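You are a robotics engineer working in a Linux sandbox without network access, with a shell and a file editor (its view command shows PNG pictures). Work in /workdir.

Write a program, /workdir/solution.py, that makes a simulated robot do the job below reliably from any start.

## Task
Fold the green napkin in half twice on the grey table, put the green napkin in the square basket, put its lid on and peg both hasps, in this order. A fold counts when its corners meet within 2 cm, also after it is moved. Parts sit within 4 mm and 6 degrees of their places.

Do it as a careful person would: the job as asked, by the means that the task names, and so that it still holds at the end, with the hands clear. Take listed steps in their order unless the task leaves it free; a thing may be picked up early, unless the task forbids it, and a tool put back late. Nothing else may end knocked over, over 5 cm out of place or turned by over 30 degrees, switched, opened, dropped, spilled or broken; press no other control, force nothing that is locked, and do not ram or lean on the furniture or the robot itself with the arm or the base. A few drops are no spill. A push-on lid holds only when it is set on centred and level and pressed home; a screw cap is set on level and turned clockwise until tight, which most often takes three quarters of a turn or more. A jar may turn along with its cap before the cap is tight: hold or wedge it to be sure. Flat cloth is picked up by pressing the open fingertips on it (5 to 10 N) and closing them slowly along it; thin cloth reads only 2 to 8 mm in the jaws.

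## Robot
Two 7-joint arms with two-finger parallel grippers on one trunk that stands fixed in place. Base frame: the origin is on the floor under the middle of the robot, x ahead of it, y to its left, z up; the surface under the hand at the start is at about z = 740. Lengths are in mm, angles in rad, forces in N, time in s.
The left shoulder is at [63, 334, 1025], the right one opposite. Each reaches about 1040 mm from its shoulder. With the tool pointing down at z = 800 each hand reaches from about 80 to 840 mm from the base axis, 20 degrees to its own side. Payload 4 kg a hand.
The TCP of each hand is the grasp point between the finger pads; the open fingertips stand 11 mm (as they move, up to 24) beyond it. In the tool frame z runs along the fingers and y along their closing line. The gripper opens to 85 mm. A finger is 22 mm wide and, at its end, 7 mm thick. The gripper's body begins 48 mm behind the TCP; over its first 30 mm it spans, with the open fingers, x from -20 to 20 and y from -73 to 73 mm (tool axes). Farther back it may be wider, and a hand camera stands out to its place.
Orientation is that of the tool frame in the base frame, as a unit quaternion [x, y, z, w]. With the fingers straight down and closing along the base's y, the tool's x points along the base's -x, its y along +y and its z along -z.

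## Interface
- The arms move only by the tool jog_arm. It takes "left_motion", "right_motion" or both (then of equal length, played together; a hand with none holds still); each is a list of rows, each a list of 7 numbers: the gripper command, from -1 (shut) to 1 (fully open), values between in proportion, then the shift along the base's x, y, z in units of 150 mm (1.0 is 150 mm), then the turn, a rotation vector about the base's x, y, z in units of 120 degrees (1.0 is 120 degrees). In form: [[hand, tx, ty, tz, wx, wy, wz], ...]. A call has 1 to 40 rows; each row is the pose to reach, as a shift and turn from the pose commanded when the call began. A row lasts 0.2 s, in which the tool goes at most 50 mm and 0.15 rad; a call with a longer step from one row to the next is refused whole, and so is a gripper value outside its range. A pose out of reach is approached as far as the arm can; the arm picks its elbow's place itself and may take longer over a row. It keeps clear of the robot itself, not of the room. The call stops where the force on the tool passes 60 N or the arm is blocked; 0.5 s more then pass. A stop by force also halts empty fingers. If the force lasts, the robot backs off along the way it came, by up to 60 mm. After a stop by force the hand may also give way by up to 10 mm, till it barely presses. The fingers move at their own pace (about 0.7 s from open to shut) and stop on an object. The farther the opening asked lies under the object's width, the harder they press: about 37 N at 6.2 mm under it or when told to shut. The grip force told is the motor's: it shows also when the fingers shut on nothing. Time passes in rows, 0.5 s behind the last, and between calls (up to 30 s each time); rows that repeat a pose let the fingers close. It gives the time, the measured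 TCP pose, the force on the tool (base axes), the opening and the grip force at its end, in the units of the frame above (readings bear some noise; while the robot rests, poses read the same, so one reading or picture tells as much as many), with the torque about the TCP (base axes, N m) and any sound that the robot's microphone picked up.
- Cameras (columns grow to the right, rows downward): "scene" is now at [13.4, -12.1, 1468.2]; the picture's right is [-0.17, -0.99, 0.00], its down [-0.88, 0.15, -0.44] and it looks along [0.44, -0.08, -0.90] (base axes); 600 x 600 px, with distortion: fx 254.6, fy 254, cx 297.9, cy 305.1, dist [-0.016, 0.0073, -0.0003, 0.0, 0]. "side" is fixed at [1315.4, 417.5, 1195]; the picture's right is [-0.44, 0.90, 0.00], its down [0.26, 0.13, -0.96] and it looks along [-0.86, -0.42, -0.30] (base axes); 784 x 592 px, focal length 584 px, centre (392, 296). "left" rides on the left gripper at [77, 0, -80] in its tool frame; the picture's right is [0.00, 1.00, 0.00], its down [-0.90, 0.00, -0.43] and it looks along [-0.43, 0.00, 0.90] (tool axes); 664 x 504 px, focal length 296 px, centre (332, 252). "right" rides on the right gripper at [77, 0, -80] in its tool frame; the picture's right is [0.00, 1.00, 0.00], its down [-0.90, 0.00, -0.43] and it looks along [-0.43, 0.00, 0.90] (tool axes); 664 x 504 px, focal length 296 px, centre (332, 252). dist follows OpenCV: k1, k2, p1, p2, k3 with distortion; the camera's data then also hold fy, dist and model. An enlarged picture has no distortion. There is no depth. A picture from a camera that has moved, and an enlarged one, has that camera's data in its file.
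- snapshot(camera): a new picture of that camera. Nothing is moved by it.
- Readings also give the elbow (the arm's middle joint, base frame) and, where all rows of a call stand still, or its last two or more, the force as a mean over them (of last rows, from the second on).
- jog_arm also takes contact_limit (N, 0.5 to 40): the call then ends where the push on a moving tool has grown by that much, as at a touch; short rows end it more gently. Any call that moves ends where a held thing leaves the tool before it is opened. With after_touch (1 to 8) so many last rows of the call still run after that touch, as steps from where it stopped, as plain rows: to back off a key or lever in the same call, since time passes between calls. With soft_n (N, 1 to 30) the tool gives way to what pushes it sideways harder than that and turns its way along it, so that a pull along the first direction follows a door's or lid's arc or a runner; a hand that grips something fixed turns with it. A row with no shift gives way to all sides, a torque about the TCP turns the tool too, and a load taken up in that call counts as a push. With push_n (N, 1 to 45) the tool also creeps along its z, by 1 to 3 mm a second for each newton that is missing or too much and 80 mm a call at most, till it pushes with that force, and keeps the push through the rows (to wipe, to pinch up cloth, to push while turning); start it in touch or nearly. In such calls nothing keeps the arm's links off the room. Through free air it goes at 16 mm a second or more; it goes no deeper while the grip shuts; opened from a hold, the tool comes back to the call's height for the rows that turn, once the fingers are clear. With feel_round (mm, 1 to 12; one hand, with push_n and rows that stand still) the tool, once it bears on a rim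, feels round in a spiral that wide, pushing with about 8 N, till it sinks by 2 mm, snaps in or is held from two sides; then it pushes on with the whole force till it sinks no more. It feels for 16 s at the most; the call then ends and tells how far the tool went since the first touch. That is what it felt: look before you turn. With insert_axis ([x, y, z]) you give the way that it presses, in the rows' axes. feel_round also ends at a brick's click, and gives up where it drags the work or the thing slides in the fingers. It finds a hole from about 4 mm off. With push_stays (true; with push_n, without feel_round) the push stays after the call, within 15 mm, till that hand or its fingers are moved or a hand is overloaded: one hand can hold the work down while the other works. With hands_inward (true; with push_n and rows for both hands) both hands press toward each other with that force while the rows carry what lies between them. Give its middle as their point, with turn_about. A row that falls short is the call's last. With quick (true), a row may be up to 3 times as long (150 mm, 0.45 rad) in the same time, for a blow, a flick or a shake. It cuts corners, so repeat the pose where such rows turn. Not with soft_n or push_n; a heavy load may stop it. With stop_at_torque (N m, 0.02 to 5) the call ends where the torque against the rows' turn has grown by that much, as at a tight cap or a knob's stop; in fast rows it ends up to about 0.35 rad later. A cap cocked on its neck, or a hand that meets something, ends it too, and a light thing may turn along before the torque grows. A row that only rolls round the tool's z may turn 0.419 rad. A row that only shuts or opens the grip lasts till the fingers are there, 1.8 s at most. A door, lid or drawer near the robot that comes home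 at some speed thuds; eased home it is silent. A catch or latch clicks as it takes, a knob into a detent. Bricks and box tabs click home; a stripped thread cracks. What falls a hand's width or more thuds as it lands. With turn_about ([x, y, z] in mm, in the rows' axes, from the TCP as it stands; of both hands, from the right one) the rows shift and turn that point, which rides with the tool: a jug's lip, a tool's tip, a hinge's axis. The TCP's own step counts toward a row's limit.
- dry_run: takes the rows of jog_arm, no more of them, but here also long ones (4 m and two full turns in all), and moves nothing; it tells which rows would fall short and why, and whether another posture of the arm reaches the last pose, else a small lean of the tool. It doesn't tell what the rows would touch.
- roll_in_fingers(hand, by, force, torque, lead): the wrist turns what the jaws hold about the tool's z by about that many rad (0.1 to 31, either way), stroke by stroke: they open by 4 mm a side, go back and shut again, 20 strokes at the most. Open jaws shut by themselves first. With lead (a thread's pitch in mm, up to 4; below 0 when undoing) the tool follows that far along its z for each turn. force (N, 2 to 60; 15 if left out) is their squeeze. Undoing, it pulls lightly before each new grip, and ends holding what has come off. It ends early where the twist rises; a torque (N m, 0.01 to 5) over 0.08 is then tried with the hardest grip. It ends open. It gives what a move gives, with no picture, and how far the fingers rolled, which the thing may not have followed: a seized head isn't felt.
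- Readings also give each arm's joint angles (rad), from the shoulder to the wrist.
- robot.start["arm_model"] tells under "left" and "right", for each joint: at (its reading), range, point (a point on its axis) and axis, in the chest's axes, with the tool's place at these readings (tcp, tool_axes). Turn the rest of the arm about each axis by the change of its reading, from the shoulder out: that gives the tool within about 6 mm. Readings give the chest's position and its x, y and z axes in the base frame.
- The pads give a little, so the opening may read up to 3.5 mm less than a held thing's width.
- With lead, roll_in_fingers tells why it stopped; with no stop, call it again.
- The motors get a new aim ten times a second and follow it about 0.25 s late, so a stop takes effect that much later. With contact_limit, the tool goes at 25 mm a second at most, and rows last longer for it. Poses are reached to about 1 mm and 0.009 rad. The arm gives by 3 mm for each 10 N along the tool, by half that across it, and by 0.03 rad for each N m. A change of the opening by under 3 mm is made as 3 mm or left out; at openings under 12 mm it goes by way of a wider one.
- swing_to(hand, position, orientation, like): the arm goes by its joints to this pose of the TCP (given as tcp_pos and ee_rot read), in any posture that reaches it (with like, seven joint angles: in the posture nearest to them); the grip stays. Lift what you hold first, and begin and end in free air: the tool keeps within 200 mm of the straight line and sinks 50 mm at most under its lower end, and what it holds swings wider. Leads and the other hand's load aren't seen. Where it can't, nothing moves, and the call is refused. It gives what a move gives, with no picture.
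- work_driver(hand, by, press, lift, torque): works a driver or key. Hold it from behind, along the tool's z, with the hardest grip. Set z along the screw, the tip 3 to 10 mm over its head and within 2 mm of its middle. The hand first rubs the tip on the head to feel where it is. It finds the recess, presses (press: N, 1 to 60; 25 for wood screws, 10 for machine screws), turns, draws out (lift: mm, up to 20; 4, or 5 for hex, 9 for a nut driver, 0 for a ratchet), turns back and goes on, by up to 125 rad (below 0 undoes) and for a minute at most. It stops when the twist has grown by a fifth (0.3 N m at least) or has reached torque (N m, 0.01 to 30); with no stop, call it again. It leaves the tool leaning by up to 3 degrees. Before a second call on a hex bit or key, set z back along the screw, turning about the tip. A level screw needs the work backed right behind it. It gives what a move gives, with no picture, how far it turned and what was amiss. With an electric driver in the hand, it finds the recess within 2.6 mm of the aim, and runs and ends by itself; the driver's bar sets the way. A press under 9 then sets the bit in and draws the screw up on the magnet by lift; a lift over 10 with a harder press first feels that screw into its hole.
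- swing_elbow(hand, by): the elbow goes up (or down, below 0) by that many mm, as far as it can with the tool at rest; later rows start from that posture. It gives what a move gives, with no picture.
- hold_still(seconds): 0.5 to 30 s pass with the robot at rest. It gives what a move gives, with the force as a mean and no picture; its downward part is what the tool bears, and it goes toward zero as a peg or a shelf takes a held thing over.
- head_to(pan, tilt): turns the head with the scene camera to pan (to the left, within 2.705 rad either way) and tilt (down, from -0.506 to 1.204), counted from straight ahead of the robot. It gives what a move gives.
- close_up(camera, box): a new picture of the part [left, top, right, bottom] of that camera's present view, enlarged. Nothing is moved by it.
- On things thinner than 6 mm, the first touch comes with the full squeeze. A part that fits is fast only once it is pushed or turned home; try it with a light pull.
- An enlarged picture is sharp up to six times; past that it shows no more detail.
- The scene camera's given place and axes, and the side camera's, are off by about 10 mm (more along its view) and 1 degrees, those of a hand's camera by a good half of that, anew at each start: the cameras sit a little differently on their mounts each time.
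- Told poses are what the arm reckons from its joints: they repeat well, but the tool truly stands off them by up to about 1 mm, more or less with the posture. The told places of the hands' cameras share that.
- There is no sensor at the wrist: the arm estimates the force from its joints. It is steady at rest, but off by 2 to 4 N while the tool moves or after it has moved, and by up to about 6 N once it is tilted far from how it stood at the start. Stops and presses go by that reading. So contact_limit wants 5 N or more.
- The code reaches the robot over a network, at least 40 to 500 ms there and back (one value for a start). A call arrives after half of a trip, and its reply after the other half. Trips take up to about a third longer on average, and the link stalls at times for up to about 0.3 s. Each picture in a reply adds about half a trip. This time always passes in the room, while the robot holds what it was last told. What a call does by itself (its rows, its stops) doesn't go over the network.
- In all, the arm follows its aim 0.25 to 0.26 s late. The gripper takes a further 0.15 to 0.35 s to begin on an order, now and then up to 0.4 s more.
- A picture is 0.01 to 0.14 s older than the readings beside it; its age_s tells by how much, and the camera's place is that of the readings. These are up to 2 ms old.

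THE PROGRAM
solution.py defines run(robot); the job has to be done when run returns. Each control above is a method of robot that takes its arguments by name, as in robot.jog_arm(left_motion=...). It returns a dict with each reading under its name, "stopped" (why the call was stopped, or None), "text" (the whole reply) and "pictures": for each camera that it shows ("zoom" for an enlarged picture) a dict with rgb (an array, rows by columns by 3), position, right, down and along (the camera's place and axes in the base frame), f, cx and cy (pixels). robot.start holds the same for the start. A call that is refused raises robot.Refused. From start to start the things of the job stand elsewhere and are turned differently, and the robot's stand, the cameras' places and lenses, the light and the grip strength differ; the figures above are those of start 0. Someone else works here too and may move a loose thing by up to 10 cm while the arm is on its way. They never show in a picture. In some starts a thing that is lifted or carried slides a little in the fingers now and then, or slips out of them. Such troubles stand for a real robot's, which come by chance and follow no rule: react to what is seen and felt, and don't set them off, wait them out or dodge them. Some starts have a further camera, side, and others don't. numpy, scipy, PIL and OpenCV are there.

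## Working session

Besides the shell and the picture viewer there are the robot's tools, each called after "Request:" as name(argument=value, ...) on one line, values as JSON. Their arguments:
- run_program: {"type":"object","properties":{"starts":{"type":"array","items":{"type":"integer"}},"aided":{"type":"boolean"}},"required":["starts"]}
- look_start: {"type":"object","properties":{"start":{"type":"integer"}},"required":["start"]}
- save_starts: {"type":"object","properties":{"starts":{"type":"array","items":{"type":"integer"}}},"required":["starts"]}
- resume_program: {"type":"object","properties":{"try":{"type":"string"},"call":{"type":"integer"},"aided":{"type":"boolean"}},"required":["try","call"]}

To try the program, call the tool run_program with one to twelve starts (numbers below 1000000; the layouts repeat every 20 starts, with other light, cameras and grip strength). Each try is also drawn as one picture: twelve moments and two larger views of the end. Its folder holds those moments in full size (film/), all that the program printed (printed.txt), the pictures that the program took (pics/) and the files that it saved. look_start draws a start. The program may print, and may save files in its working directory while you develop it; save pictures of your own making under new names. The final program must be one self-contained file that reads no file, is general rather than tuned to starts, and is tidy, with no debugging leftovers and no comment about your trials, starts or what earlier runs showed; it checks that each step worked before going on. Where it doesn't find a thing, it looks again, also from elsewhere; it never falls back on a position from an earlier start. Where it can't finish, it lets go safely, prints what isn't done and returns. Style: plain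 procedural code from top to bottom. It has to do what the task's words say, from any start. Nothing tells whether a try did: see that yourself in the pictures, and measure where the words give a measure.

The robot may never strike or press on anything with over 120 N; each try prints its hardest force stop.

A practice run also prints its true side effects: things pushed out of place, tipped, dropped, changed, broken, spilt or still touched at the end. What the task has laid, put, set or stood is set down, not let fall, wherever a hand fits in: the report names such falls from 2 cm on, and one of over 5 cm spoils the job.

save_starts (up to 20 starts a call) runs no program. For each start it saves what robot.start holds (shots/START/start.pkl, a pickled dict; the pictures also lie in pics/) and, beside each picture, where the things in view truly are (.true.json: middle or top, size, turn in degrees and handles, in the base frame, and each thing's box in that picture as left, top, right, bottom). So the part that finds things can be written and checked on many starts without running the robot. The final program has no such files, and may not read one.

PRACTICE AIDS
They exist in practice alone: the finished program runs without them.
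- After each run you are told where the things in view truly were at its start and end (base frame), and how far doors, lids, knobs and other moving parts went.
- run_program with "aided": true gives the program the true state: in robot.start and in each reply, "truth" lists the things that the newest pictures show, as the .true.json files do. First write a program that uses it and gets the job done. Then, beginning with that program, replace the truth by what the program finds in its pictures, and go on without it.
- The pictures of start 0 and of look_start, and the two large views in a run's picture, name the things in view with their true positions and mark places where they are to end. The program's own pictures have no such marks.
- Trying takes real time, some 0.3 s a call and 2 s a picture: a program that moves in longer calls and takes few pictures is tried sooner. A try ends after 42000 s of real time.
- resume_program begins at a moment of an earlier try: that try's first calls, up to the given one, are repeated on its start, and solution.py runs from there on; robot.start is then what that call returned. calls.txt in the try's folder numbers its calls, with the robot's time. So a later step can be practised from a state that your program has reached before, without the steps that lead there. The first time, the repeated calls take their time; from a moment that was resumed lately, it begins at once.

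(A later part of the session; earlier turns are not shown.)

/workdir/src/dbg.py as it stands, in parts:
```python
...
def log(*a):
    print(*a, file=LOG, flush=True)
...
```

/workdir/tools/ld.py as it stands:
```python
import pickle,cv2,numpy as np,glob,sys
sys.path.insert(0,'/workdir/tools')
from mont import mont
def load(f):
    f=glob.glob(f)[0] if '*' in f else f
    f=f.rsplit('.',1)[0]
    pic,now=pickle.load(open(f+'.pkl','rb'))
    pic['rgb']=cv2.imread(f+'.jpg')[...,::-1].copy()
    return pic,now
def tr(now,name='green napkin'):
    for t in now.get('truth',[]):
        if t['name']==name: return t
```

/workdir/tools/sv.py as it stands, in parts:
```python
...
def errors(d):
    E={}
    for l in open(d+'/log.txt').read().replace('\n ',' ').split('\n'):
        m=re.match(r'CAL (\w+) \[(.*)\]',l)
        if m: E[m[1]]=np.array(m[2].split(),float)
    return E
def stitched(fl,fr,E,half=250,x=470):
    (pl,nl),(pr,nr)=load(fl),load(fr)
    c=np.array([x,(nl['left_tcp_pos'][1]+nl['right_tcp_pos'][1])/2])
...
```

View /workdir/v/a.png

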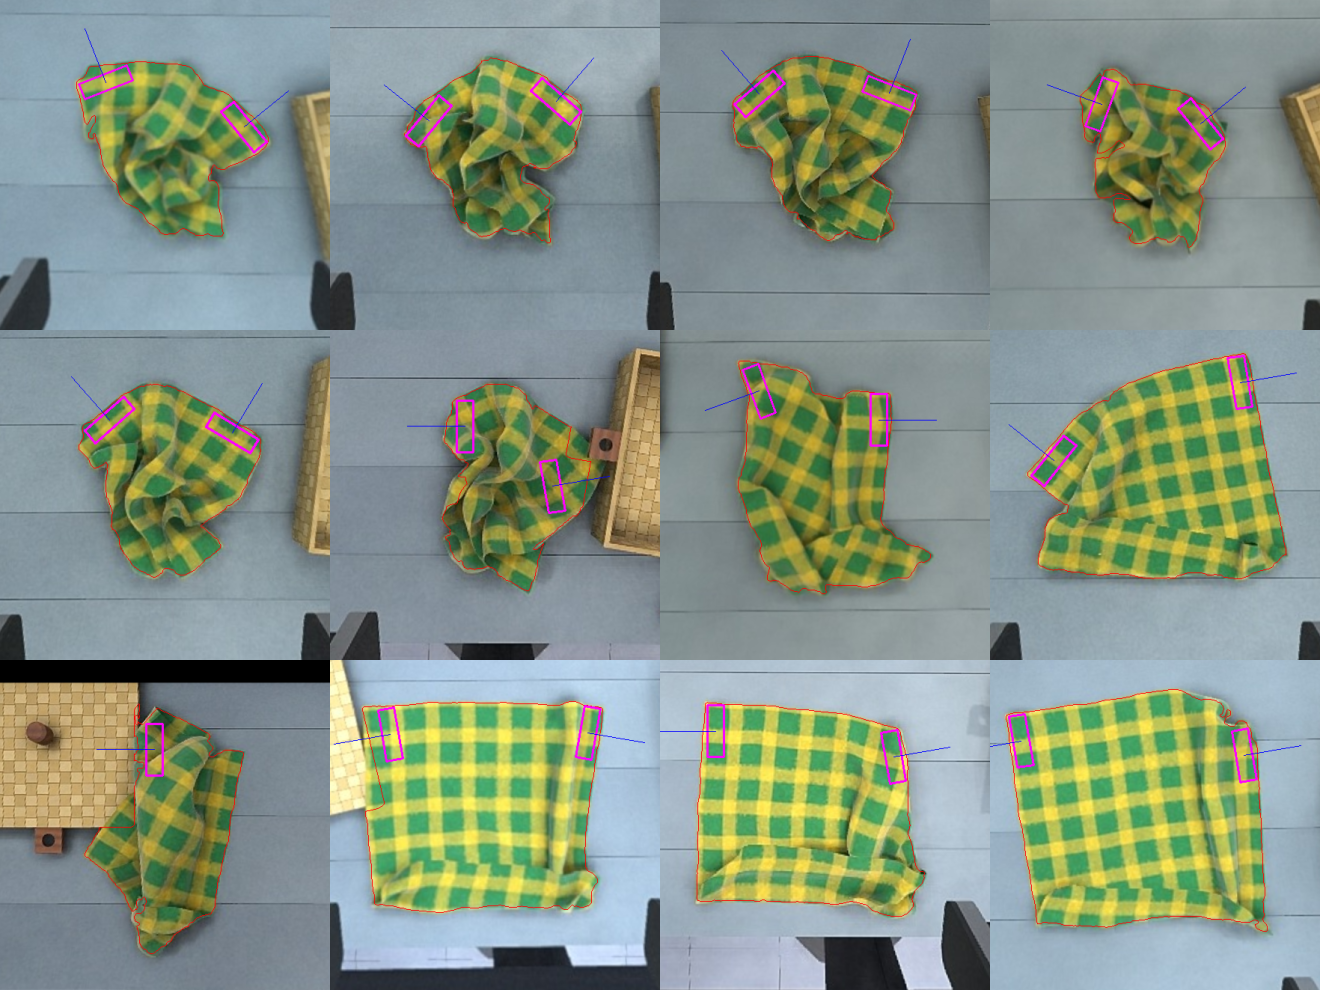

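View /workdir/v/b.png

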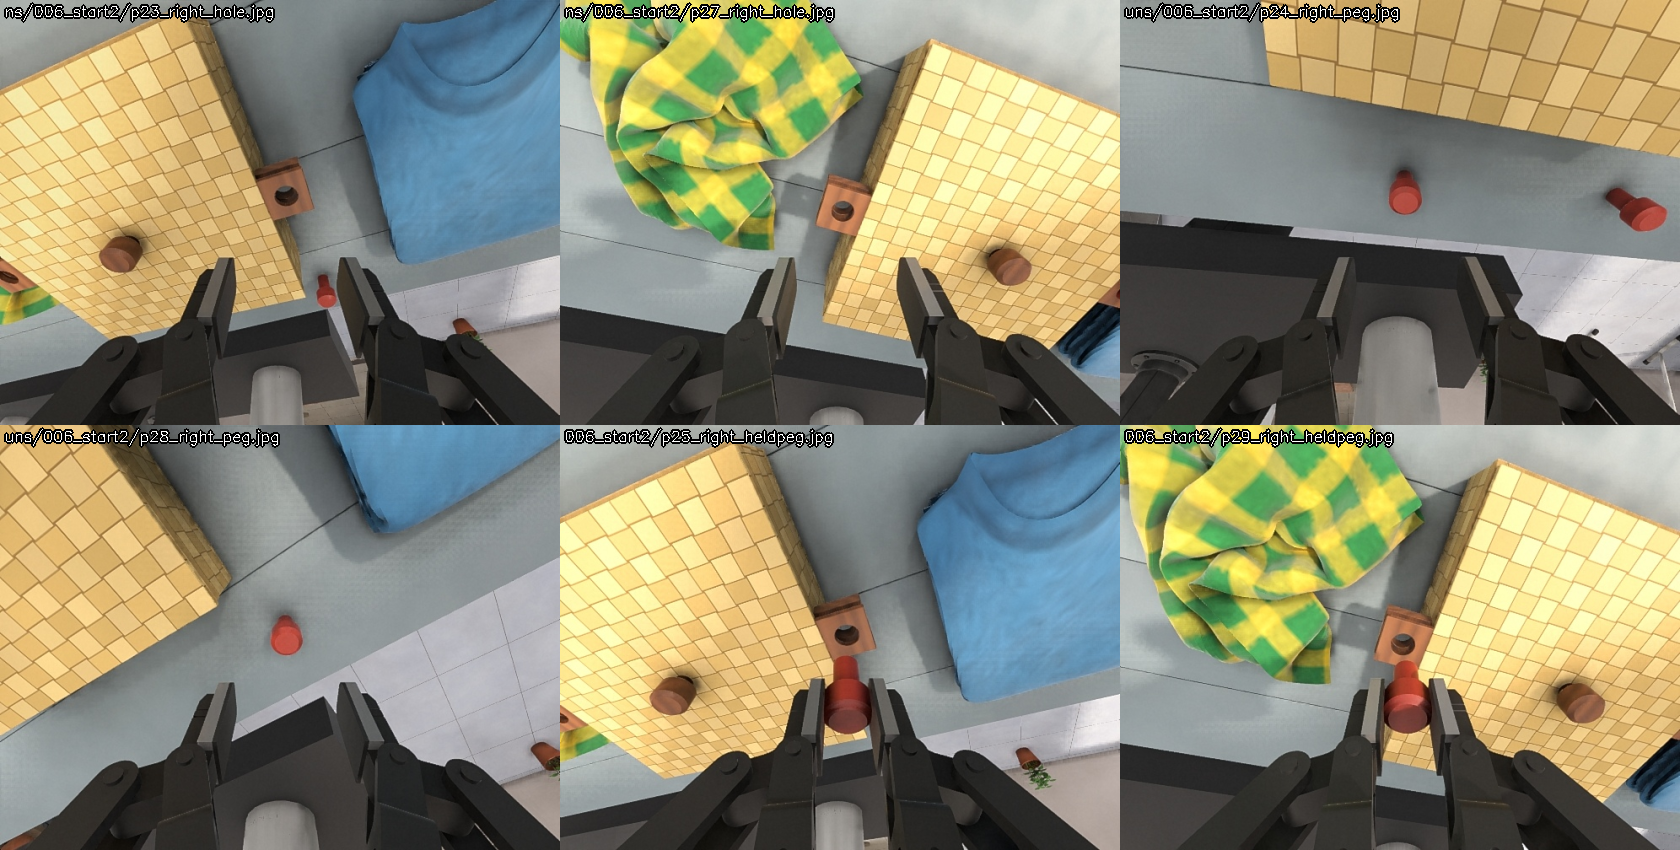

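```bash
cd /workdir && python3 - <<'E'
s=open('tools/sv.py').read()
s=s.replace("""    for l in open(d+'/log.txt').read().replace('\\n ',' ').split('\\n'):
        m=re.match(r'CAL (\\w+) \\[(.*)\\]',l)
        if m: E[m[1]]=np.array(m[2].split(),float)
""","""    for h,v in re.findall(r'CAL (\\w+) \\[([^\\]]*)\\]',open(d+'/log.txt').read()): E[h]=np.array(v.replace(',',' ').split(),float)
""")
open('tools/sv.py','w').write(s)
E
rm v/a.png v/b.png; ROWS=1 python3 tools/sv.py v/a.png 007 top 5 250 0 1 3 4 6 8;ROWS=1 python3 tools/sv.py v/b.png 007 top 5 250 9 10 12 13 16 19; grep -E "^(PINCH|lifted|up|stretch|laid|FLAT|SHORT|stopped|##)" runs/007_start13/log.txt | sed -E 's/wall=[0-9]+ //' | cut -c1-190
```

```text
## survey 0 [[506, 38, 741], [433, -15, 741], [618, -83, 741], [617, 119, 741]] open 0.34 top 799.0 dist [90, 137, 165, 197, 202, 228]
PINCH t=55.2 l [643.1, 90.1, 765.4] F[0, 0, 8] w2.3 g6 q3 -0.1 q7 -1.2 | r [630.0, -71.7, 765.6] F[-1, -2, 8] w2.3 g6 q3 -0.0 q7 -1.0
SHORT left [9.97 0.01] [641.  91. 810.] [0.342, 0.984, -0.099, 1.082, 0.093, 1.08, -1.152]
SHORT right [8.13 0.01] [628. -73. 811.] [0.415, 0.962, -0.019, 1.117, 0.016, 1.061, -0.983]
lifted t=56.1 l [638.7, 91.9, 800.8] F[-1, -1, -2] w2.3 g6 q3 -0.1 q7 -1.2 | r [624.5, -73.1, 803.1] F[1, 1, -1] w2.3 g6 q3 -0.0 q7 -1.0
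up t=58.4 l [702.1, 139.8, 1132.4] F[0, 1, -1] w2.3 g6 q3 0.0 q7 -1.3 | r [702.5, -21.1, 1131.9] F[2, -1, -3] w2.3 g6 q3 0.1 q7 -1.1
stopped stopped in row 1 (left hand): the force on the tool changed by as much as was asked; the commanded pose now li
stretch t=59.8 l [701.2, 143.2, 1132.1] F[0, -2, -1] w2.3 g6 q3 0.0 q7 -1.2 | r [701.1, -23.1, 1133.0] F[0, 1, -4] w2.3 g6 q3 0.1 q7 -1.0
laid t=63.8 l [324.9, 141.3, 781.4] F[0, 0, -1] w2.3 g6 q3 -0.0 q7 -1.5 | r [325.1, -22.1, 780.3] F[0, 1, 0] w2.3 g6 q3 -0.0 q7 -1.4
## survey 1 [[531, 122, 741], [580, -40, 741], [344, -79, 741], [342, 149, 752]] open 0.38 top 776.0 dist [169, 191, 228, 239, 275, 304]
FLAT stray 24.1 [142. 139.] area 0.34 [[593.0, 105.0], [590.0, -38.0]]
PINCH t=78.4 l [508.7, 97.0, 771.4] F[3, 1, 8] w3.1 g28 q3 0.1 q7 -1.8 | r [552.3, -14.7, 766.2] F[1, -1, 8] w3.6 g5 q3 0.2 q7 -2.0
SHORT left [6.91 0.01] [506.  98. 816.] [0.518, 0.721, 0.07, 1.632, -0.072, 0.798, -1.819]
SHORT right [7.34 0.01] [550. -17. 811.] [0.686, 0.871, 0.225, 1.33, -0.208, 0.96, -1.988]
lifted t=79.5 l [503.5, 99.5, 810.2] F[-1, 1, -3] w3.1 g28 q3 0.1 q7 -1.8 | r [547.1, -18.7, 804.6] F[1, 0, -2] w3.6 g5 q3 0.2 q7 -2.0
up t=82.0 l [701.4, 117.7, 1130.4] F[-1, 2, -3] w3.1 g28 q3 0.2 q7 -1.5 | r [701.7, 0.0, 1129.0] F[0, -3, -3] w3.6 g4 q3 0.5 q7 -2.2
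stopped stopped in row 1 (left hand): the force on the tool changed by as much as was asked; the commanded pose now li
stretch t=83.6 l [700.3, 128.1, 1130.7] F[0, -1, -3] w3.1 g27 q3 0.2 q7 -1.5 | r [700.1, -9.1, 1130.5] F[2, 0, -2] w3.6 g4 q3 0.5 q7 -2.2
laid t=87.7 l [325.0, 125.7, 782.5] F[0, -1, -2] w2.9 g28 q3 0.0 q7 -1.7 | r [325.4, -7.5, 780.8] F[0, -1, -1] w3.6 g4 q3 0.2 q7 -2.3
## survey 2 [[331, 148, 767], [327, -21, 741], [555, 28, 741], [530, 146, 756]] open 0.35 top 783.0 dist [122, 171, 199, 233, 255, 263]
FLAT stray 25.6 [191. 180.] area 0.33 [[503.0, 195.0], [548.0, 9.0]]
PINCH t=101.9 l [497.2, 157.8, 766.4] F[-1, 1, 9] w3.1 g7 q3 0.0 q7 -1.2 | r [506.4, 21.4, 765.2] F[-2, 0, 8] w2.3 g4 q3 0.2 q7 -1.7
lifted t=102.9 l [494.1, 158.5, 806.6] F[-2, 1, -2] w2.9 g5 q3 0.0 q7 -1.2 | r [507.1, 20.5, 805.7] F[1, -1, 0] w2.3 g4 q3 0.2 q7 -1.8
up t=105.6 l [701.7, 126.4, 1129.9] F[0, 1, -2] w2.9 g5 q3 0.2 q7 -1.2 | r [701.4, -7.9, 1129.2] F[1, 0, -3] w2.3 g4 q3 0.4 q7 -1.8
stopped stopped in row 3 (left hand): the force on the tool changed by as much as was asked; the commanded pose now li
stretch t=109.7 l [700.8, 197.0, 1131.1] F[0, 1, -1] w2.3 g5 q3 0.1 q7 -1.1 | r [700.5, -78.8, 1131.2] F[2, -1, -2] w2.3 g4 q3 0.4 q7 -1.7
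laid t=113.7 l [325.5, 195.2, 782.0] F[2, 0, 0] w2.3 g4 q3 0.0 q7 -1.2 | r [325.6, -75.6, 781.1] F[-1, -1, 0] w2.3 g4 q3 0.2 q7 -1.9
## survey 3 [[533, 198, 742], [573, -82, 753], [355, -89, 746], [341, 234, 741]] open 0.64 top 779.0 dist [195, 218, 283, 323, 338, 392]
FLAT stray 20.9 [268. 301.] area 0.60 [[535.0, 182.0], [590.0, -81.0]]
PINCH t=129.5 l [522.4, 156.4, 765.5] F[0, 0, 8] w4.4 g5 q3 -0.1 q7 -0.5 | r [540.6, -63.3, 765.2] F[2, 0, 7] w2.1 g28 q3 0.3 q7 -1.8
SHORT left [6.95 0.01] [521. 159. 810.] [0.295, 0.714, -0.098, 1.682, 0.091, 0.744, -0.464]
SHORT right [6.76 0.01] [540. -66. 810.] [0.682, 0.817, 0.311, 1.475, -0.291, 0.89, -1.847]
lifted t=130.4 l [518.1, 156.9, 804.4] F[0, -6, -3] w4.7 g5 q3 -0.1 q7 -0.5 | r [536.7, -65.4, 804.3] F[1, 6, -1] w2.1 g27 q3 0.3 q7 -1.8
up t=132.9 l [701.1, 170.6, 1128.7] F[0, -4, -4] w4.4 g4 q3 -0.0 q7 -0.4 | r [702.2, -51.4, 1129.0] F[1, 1, -1] w2.1 g28 q3 0.6 q7 -2.0
stopped stopped in row 1 (right hand): the force on the tool changed by as much as was asked; the commanded pose now l
stretch t=134.2 l [700.7, 169.2, 1128.6] F[-2, -2, -2] w2.9 g28 q3 -0.0 q7 -0.4 | r [701.5, -50.8, 1129.9] F[-1, 1, -2] w2.1 g28 q3 0.6 q7 -2.0
laid t=138.2 l [324.8, 169.4, 783.1] F[-2, -3, -1] w2.9 g27 q3 -0.1 q7 -0.7 | r [325.9, -49.6, 782.9] F[1, 3, 1] w2.1 g28 q3 0.3 q7 -2.2
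## survey 4 [[341, 220, 758], [337, -67, 747], [600, -44, 741], [499, 173, 741]] open 0.58 top 778.0 dist [166, 239, 264, 287, 290, 370]
FLAT stray 228.6 [582. 370.] area 0.56 [[322.0, 457.0], [627.0, -38.0]]
```

View /workdir/v/a.png

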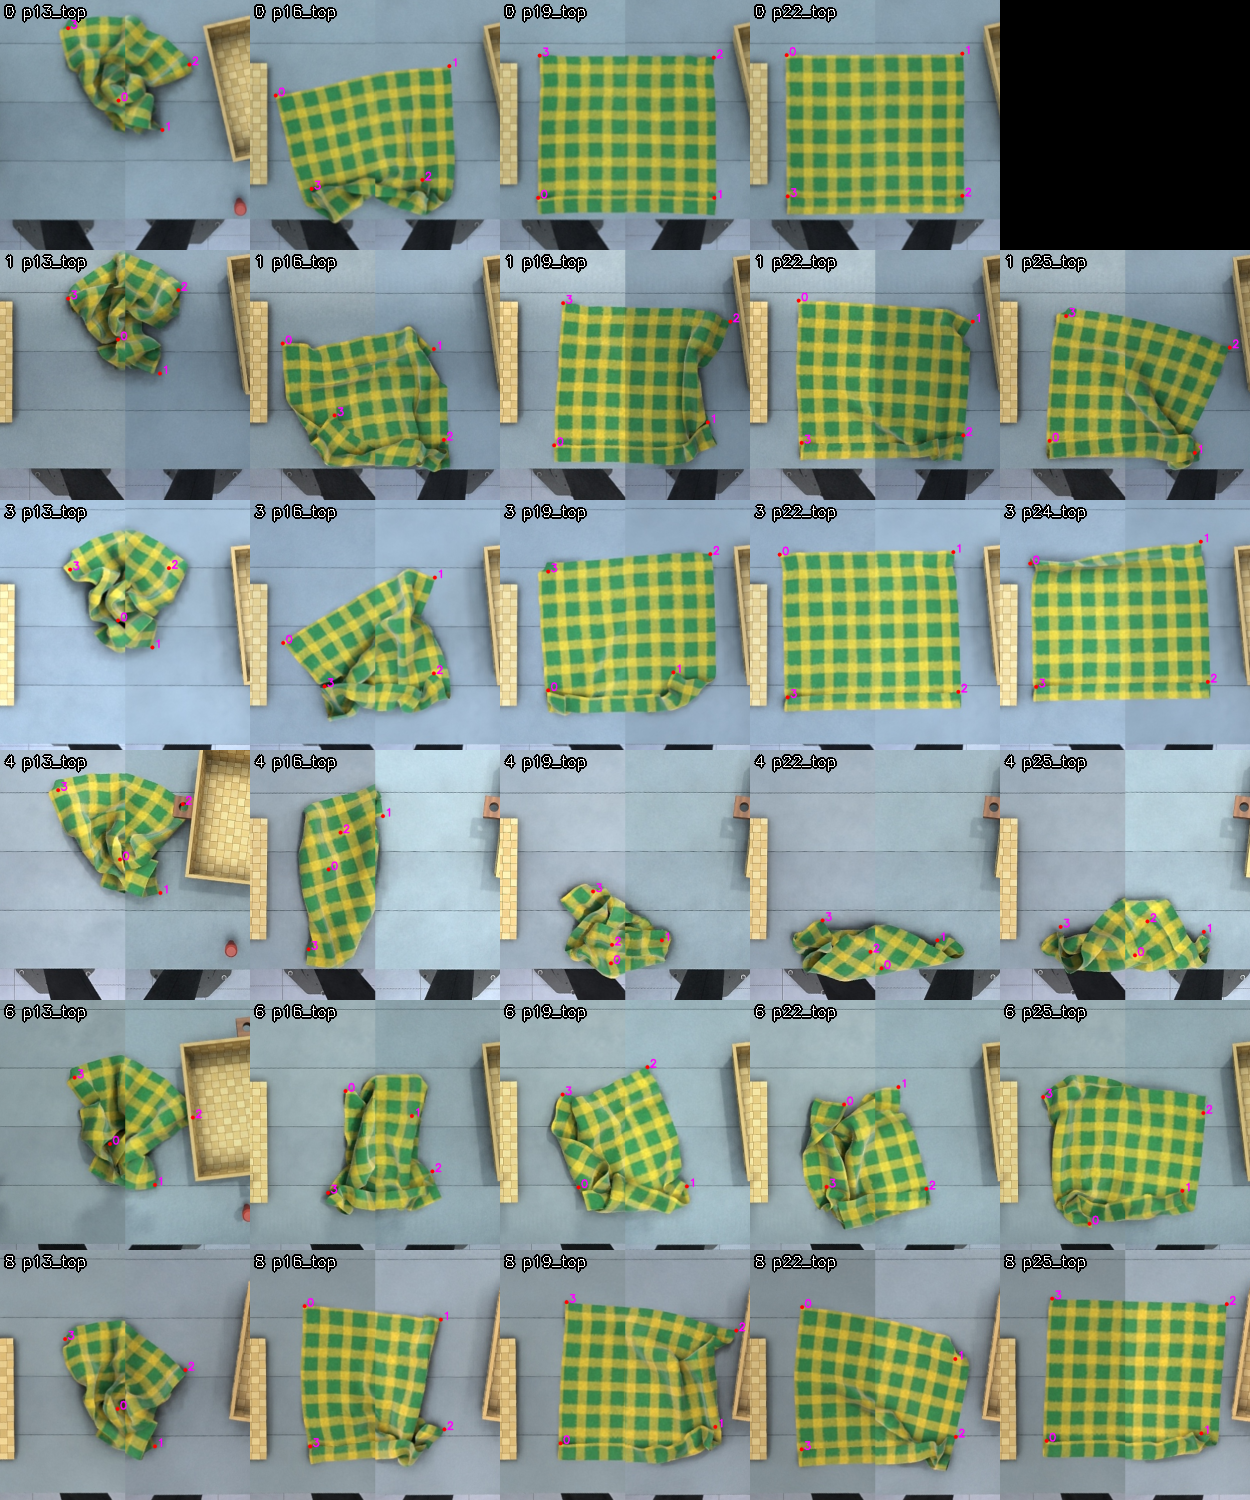

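View /workdir/v/b.png

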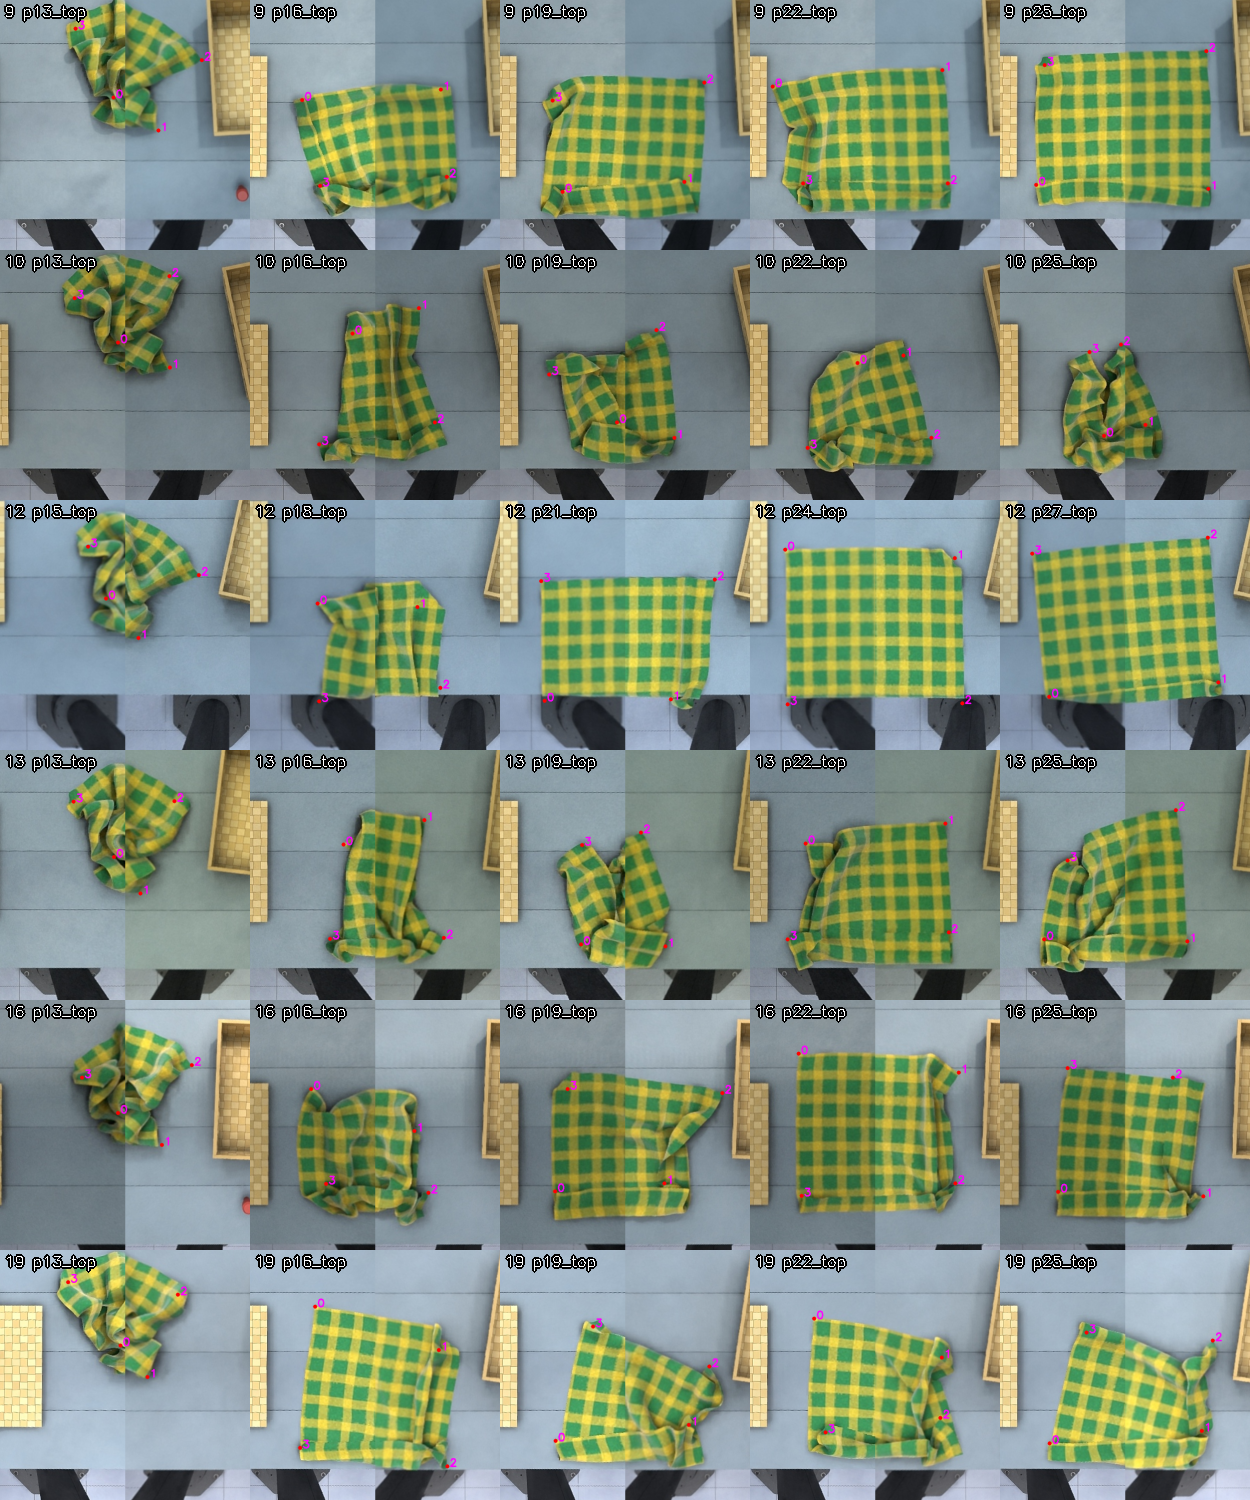

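```bash
cd /workdir && for s in 0 8 12; do head -1 runs/007_start$s/log.txt; sed -n '/FLAT stray [0-7]\./,$p' runs/007_start$s/log.txt | grep -E "^(PINCH|lifted|hanging|laid|FLAT|SHORT|stopped|## [A-Z]|rect|turned|in basket|opened)" | sed -E 's/wall=[0-9]+ //; s/ F\[[^]]*\]//g' | cut -c1-170 | tail -24; done; ls runs/007_start12/*.jpg | xargs -n1 basename | tail -18 | tr '\n' ' '; ROWS=1 python3 tools/sv.py v/a.png 007 "fold1|fold2" 6 260 0 8 12; python3 tools/sv.py v/a.png 007 "fold1|fold2" 3 420 0 8 12
```

```text
layout 0 {'lean': 0, 'close': 0, 'W': 85, 'off': 0}
stopped stopped in row 1 (right hand): the force on the tool changed by as much as was asked; the commanded pose now l
laid t=96.2 l [324.9, 185.4, 782.3] w2.1 g27 q3 0.1 q7 -2.0 | r [324.8, -139.2, 782.1] w2.1 g31 q3 0.2 q7 -1.9
FLAT stray 2.7 [357. 353.] area 0.86 [[609.0, 202.0], [610.0, -155.0]]
PINCH t=109.5 l [430.2, 182.6, 765.2] w2.3 g10 q3 0.1 q7 -1.8 | r [432.1, -136.5, 765.4] w2.3 g10 q3 0.3 q7 -1.7
lifted t=110.4 l [427.1, 183.8, 806.4] w2.3 g10 q3 0.1 q7 -1.8 | r [428.6, -138.3, 806.0] w2.3 g10 q3 0.3 q7 -1.7
hanging t=112.8 l [624.9, 183.7, 963.0] w2.3 g10 q3 0.2 q7 -1.7 | r [625.1, -138.5, 964.1] w2.3 g11 q3 0.4 q7 -1.7
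laid t=117.7 l [400.2, 183.2, 772.9] w2.3 g10 q3 0.1 q7 -1.8 | r [400.5, -137.6, 772.8] w2.3 g10 q3 0.3 q7 -1.7
## FOLD1 [[559, 196, 742], [549, -158, 741], [547, -159, 741], [557, 196, 741]] open 0.51 top 745.0 dist [2, 2, 354, 354, 355, 355]
rect 466.57061767578125 21.708831787109375 (358.6124267578125, 177.95361328125) 88.24061584472656
turned t=130.7 l [556.3, 51.7, 900.1] w50.4 g0 q3 -0.1 q7 -0.6 | r [377.1, -7.7, 900.8] w50.4 g0 q3 -0.5 q7 1.9
PINCH t=138.8 l [540.9, 18.6, 765.9] w2.1 g37 q3 -0.1 q7 -0.6 | r [397.7, 23.7, 765.4] w2.8 g6 q3 -0.4 q7 1.9
lifted t=140.3 l [537.8, 20.2, 805.7] w2.1 g37 q3 -0.1 q7 -0.6 | r [393.3, 23.5, 805.3] w2.3 g4 q3 -0.5 q7 1.9
hanging t=143.1 l [553.3, 137.0, 963.9] w2.1 g37 q3 -0.3 q7 -0.5 | r [408.4, 136.1, 964.2] w2.3 g4 q3 -0.6 q7 2.0
laid t=148.5 l [552.5, -87.2, 773.1] w2.1 g36 q3 -0.2 q7 -0.8 | r [407.8, -86.1, 772.8] w2.3 g4 q3 -0.5 q7 2.0
## FOLD2 [[569, 66, 742], [558, 66, 741], [478, 48, 741], [336, 70, 741]] open 0.33 top 769.0 dist [11, 82, 93, 144, 222, 233]
rect 435.1612548828125 -9.457908630371094 (190.90184020996094, 272.8058166503906) 87.83892059326172
PINCH t=170.1 r [437.7, -7.6, 766.7] w2.8 g37 q3 -0.1 q7 -0.8
SHORT right [7.61 0.01] [435.  -9. 812.] [0.635, 0.717, -0.106, 1.674, 0.103, 0.757, -0.829]
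lifted t=170.9 r [432.5, -11.9, 805.0] w2.3 g37 q3 -0.1 q7 -0.8
## CARRY [[465, 39, 794], [518, 49, 741], [490, -38, 769], [360, 41, 770]] open 0.17 top 916.0 dist [76, 85, 96, 108, 152, 161]
in basket t=176.2 r [549.9, -333.8, 775.9] w2.3 g36 q3 -0.1 q7 0.1
## DOWN [[568, -232, 750], [509, -268, 798], [568, -230, 746], [446, -271, 746]] open 0.18 top 819.0 dist [4, 82, 84, 87, 128, 129]
opened t=178.9 r [549.8, -334.2, 773.4] w84.9 g0 q3 -0.1 q7 0.1
## END [[584, -218, 750], [514, -278, 789], [574, -217, 752], [440, -273, 746]] open 0.19 top 816.0 dist [10, 86, 93, 100, 145, 154]
layout 8 {'lean': 0.35, 'close': 0, 'W': 60, 'off': 0}
FLAT stray 3.3 [356. 350.] area 0.83 [[621.0, 177.0], [610.0, -179.0]]
PINCH t=144.0 l [442.9, 167.1, 765.3] w2.0 g38 q3 0.1 q7 -1.8 | r [433.1, -148.8, 765.0] w2.0 g37 q3 0.2 q7 -1.8
lifted t=145.0 l [439.4, 168.5, 806.6] w2.0 g38 q3 0.1 q7 -1.8 | r [429.6, -151.2, 805.8] w2.0 g37 q3 0.3 q7 -1.8
hanging t=147.6 l [625.1, 185.8, 963.4] w2.0 g38 q3 0.2 q7 -1.7 | r [625.4, -134.8, 963.4] w2.0 g37 q3 0.4 q7 -1.8
laid t=153.2 l [392.0, 185.5, 773.6] w2.0 g38 q3 0.3 q7 -2.0 | r [391.1, -134.1, 773.6] w2.0 g37 q3 0.4 q7 -2.0
## FOLD1 [[554, 203, 741], [540, -145, 754], [559, -154, 761], [561, 196, 745]] open 0.51 top 761.0 dist [11, 22, 342, 349, 350, 358]
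rect 473.0 26.274063110351562 (360.0, 180.0) 90.0
turned t=173.8 l [562.5, 56.9, 900.4] w50.0 g0 q3 -1.6 q7 1.9 | r [382.3, -4.0, 900.3] w50.0 g0 q3 -0.6 q7 1.8
PINCH t=182.3 l [548.1, 24.7, 766.0] w2.4 g6 q3 -1.5 q7 1.8 | r [402.6, 26.8, 765.7] w2.4 g38 q3 -0.5 q7 1.8
lifted t=183.3 l [545.6, 28.4, 806.4] w2.4 g6 q3 -1.5 q7 1.8 | r [399.1, 25.5, 805.7] w2.4 g38 q3 -0.6 q7 1.9
hanging t=185.4 l [554.1, 140.3, 965.0] w2.4 g7 q3 -1.7 q7 2.0 | r [406.6, 140.4, 964.3] w2.4 g38 q3 -0.7 q7 1.9
laid t=191.0 l [552.6, -93.4, 772.6] w2.4 g6 q3 -1.2 q7 2.2 | r [407.1, -92.8, 774.5] w2.4 g38 q3 -0.7 q7 2.2
SHORT left [70.39  0.  ] [ 553. -148.  833.] [0.838, 1.529, -1.22, 0.021, -1.688, -1.862, 2.325]
SHORT right [63.7  0. ] [ 407. -148.  834.] [-0.236, 0.806, -0.75, 2.121, 0.637, 0.316, 2.225]
## FOLD2 [[495, 113, 746], [423, 69, 741], [553, 74, 741], [558, 72, 745]] open 0.32 top 776.0 dist [7, 70, 75, 85, 130, 135]
rect 451.28936767578125 1.857879638671875 (225.25718688964844, 217.2415771484375) 3.5486817359924316
PINCH t=216.3 r [453.7, 3.6, 766.9] w4.0 g5 q3 -0.3 q7 -0.9
SHORT right [6.69 0.01] [451.   2. 812.] [0.532, 0.771, -0.276, 1.585, 0.26, 0.826, -0.852]
lifted t=217.8 r [449.7, -0.1, 805.7] w1.6 g38 q3 -0.3 q7 -0.9
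## CARRY [[499, 111, 751], [424, 72, 741], [554, 72, 741], [507, 17, 784]] open 0.25 top 890.0 dist [68, 84, 85, 100, 108, 130]
in basket t=225.2 r [498.6, -323.1, 778.2] w1.6 g38 q3 -0.2 q7 -0.3
## DOWN [[518, -162, 754], [470, -68, 741], [587, -111, 741], [597, -257, 755]] open 0.34 top 812.0 dist [87, 106, 124, 125, 147, 228]
opened t=228.1 r [498.5, -323.3, 773.8] w60.4 g0 q3 -0.2 q7 -0.3
## END [[517, -163, 753], [470, -68, 741], [587, -112, 741], [598, -255, 755]] open 0.34 top 813.0 dist [87, 107, 123, 125, 144, 227]
layout 12 {'lean': 0, 'close': 0, 'W': 85, 'off': 25}
FLAT stray 4.4 [355. 352.] area 0.84 [[613.0, 334.0], [646.0, -19.0]]
PINCH t=181.4 l [436.1, 302.8, 765.6] w2.2 g6 q3 0.2 q7 -1.5 | r [467.1, -16.1, 765.2] w2.2 g9 q3 0.3 q7 -1.9
SHORT right [6.69 0.01] [465. -17. 810.] [0.848, 0.756, 0.307, 1.611, -0.278, 0.819, -1.906]
lifted t=182.4 l [433.9, 302.3, 807.9] w2.2 g6 q3 0.2 q7 -1.5 | r [463.1, -19.0, 804.3] w2.2 g9 q3 0.3 q7 -1.9
hanging t=185.0 l [626.1, 308.9, 963.6] w2.2 g7 q3 0.3 q7 -1.5 | r [625.8, -11.9, 965.4] w2.2 g10 q3 0.4 q7 -2.0
laid t=191.1 l [399.5, 308.9, 772.7] w2.2 g7 q3 0.2 q7 -1.4 | r [399.6, -12.2, 772.5] w2.2 g10 q3 0.3 q7 -2.0
## FOLD1 [[552, 317, 741], [543, -33, 742], [545, -35, 745], [558, 320, 741]] open 0.52 top 749.0 dist [4, 7, 350, 352, 353, 355]
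rect 464.6097106933594 146.06253051757812 (357.685791015625, 180.76617431640625) 88.03185272216797
turned t=206.4 l [554.3, 176.3, 900.0] w50.3 g0 q3 -0.0 q7 -0.3 | r [375.1, 116.3, 900.0] w50.3 g0 q3 -0.7 q7 1.7
PINCH t=215.1 l [539.8, 143.1, 766.3] w3.0 g7 q3 -0.0 q7 -0.4 | r [393.7, 150.0, 764.9] w3.0 g30 q3 -0.6 q7 1.7
SHORT right [6.26 0.  ] [392. 149. 810.] [0.654, 0.969, -0.623, 1.3, 0.585, 1.049, 1.747]
lifted t=216.9 l [537.7, 143.7, 806.7] w3.0 g7 q3 -0.1 q7 -0.4 | r [390.0, 146.6, 804.4] w3.0 g30 q3 -0.6 q7 1.7
hanging t=221.2 l [554.1, 263.3, 964.1] w3.0 g7 q3 -0.8 q7 -0.5 | r [406.7, 263.4, 964.7] w3.0 g30 q3 -0.6 q7 2.0
laid t=227.3 l [553.4, 37.6, 772.3] w3.0 g7 q3 -0.6 q7 -1.0 | r [407.4, 38.5, 773.3] w3.0 g30 q3 -0.6 q7 1.8
## FOLD2 [[574, 179, 742], [575, 182, 741], [586, 161, 741], [581, 173, 742]] open 0.26 top 760.0 dist [3, 9, 11, 13, 22, 24]
rect 486.6706237792969 98.8010025024414 (182.74778747558594, 182.71510314941406) 85.31410217285156
PINCH t=254.4 r [515.7, 124.3, 766.3] w6.3 g5 q3 -0.0 q7 -0.9
SHORT right [11.75  0.02] [514. 122. 811.] [0.764, 1.007, -0.033, 1.025, 0.03, 1.114, -0.885]
lifted t=255.5 r [510.8, 118.0, 800.5] w5.9 g4 q3 -0.0 q7 -0.9
## CARRY [[572, 147, 855], [569, 145, 854], [578, 129, 844], [575, 141, 870]] open 0.1 top 914.0 dist [4, 16, 18, 21, 22, 29]
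in basket t=262.1 r [645.3, -188.7, 777.7] w5.9 g4 q3 0.0 q7 -0.5
## DOWN [[708, -165, 749], [709, -166, 747], [714, -169, 746], [709, -177, 756]] open 0.13 top 794.0 dist [2, 6, 8, 14, 14, 14]
opened t=265.3 r [645.0, -189.0, 774.0] w84.7 g0 q3 0.0 q7 -0.5
## END [[712, -147, 746], [712, -149, 746], [716, -158, 746], [717, -160, 750]] open 0.16 top 789.0 dist [2, 5, 10, 12, 13, 14]
p25_right_top.jpg p26_scene_taut.jpg p27_left_top.jpg p28_right_top.jpg p29_scene_hang.jpg p30_side_hang.jpg p31_left_laid.jpg p32_left_fold1.jpg p33_right_fold1.jpg p34_scene_hang.jpg p35_side_hang.jpg p36_left_laid.jpg p37_left_fold2.jpg p38_right_fold2.jpg p39_side_carry.jpg p40_right_carry.jpg p41_right_down.jpg p42_right_end.jpg 
```

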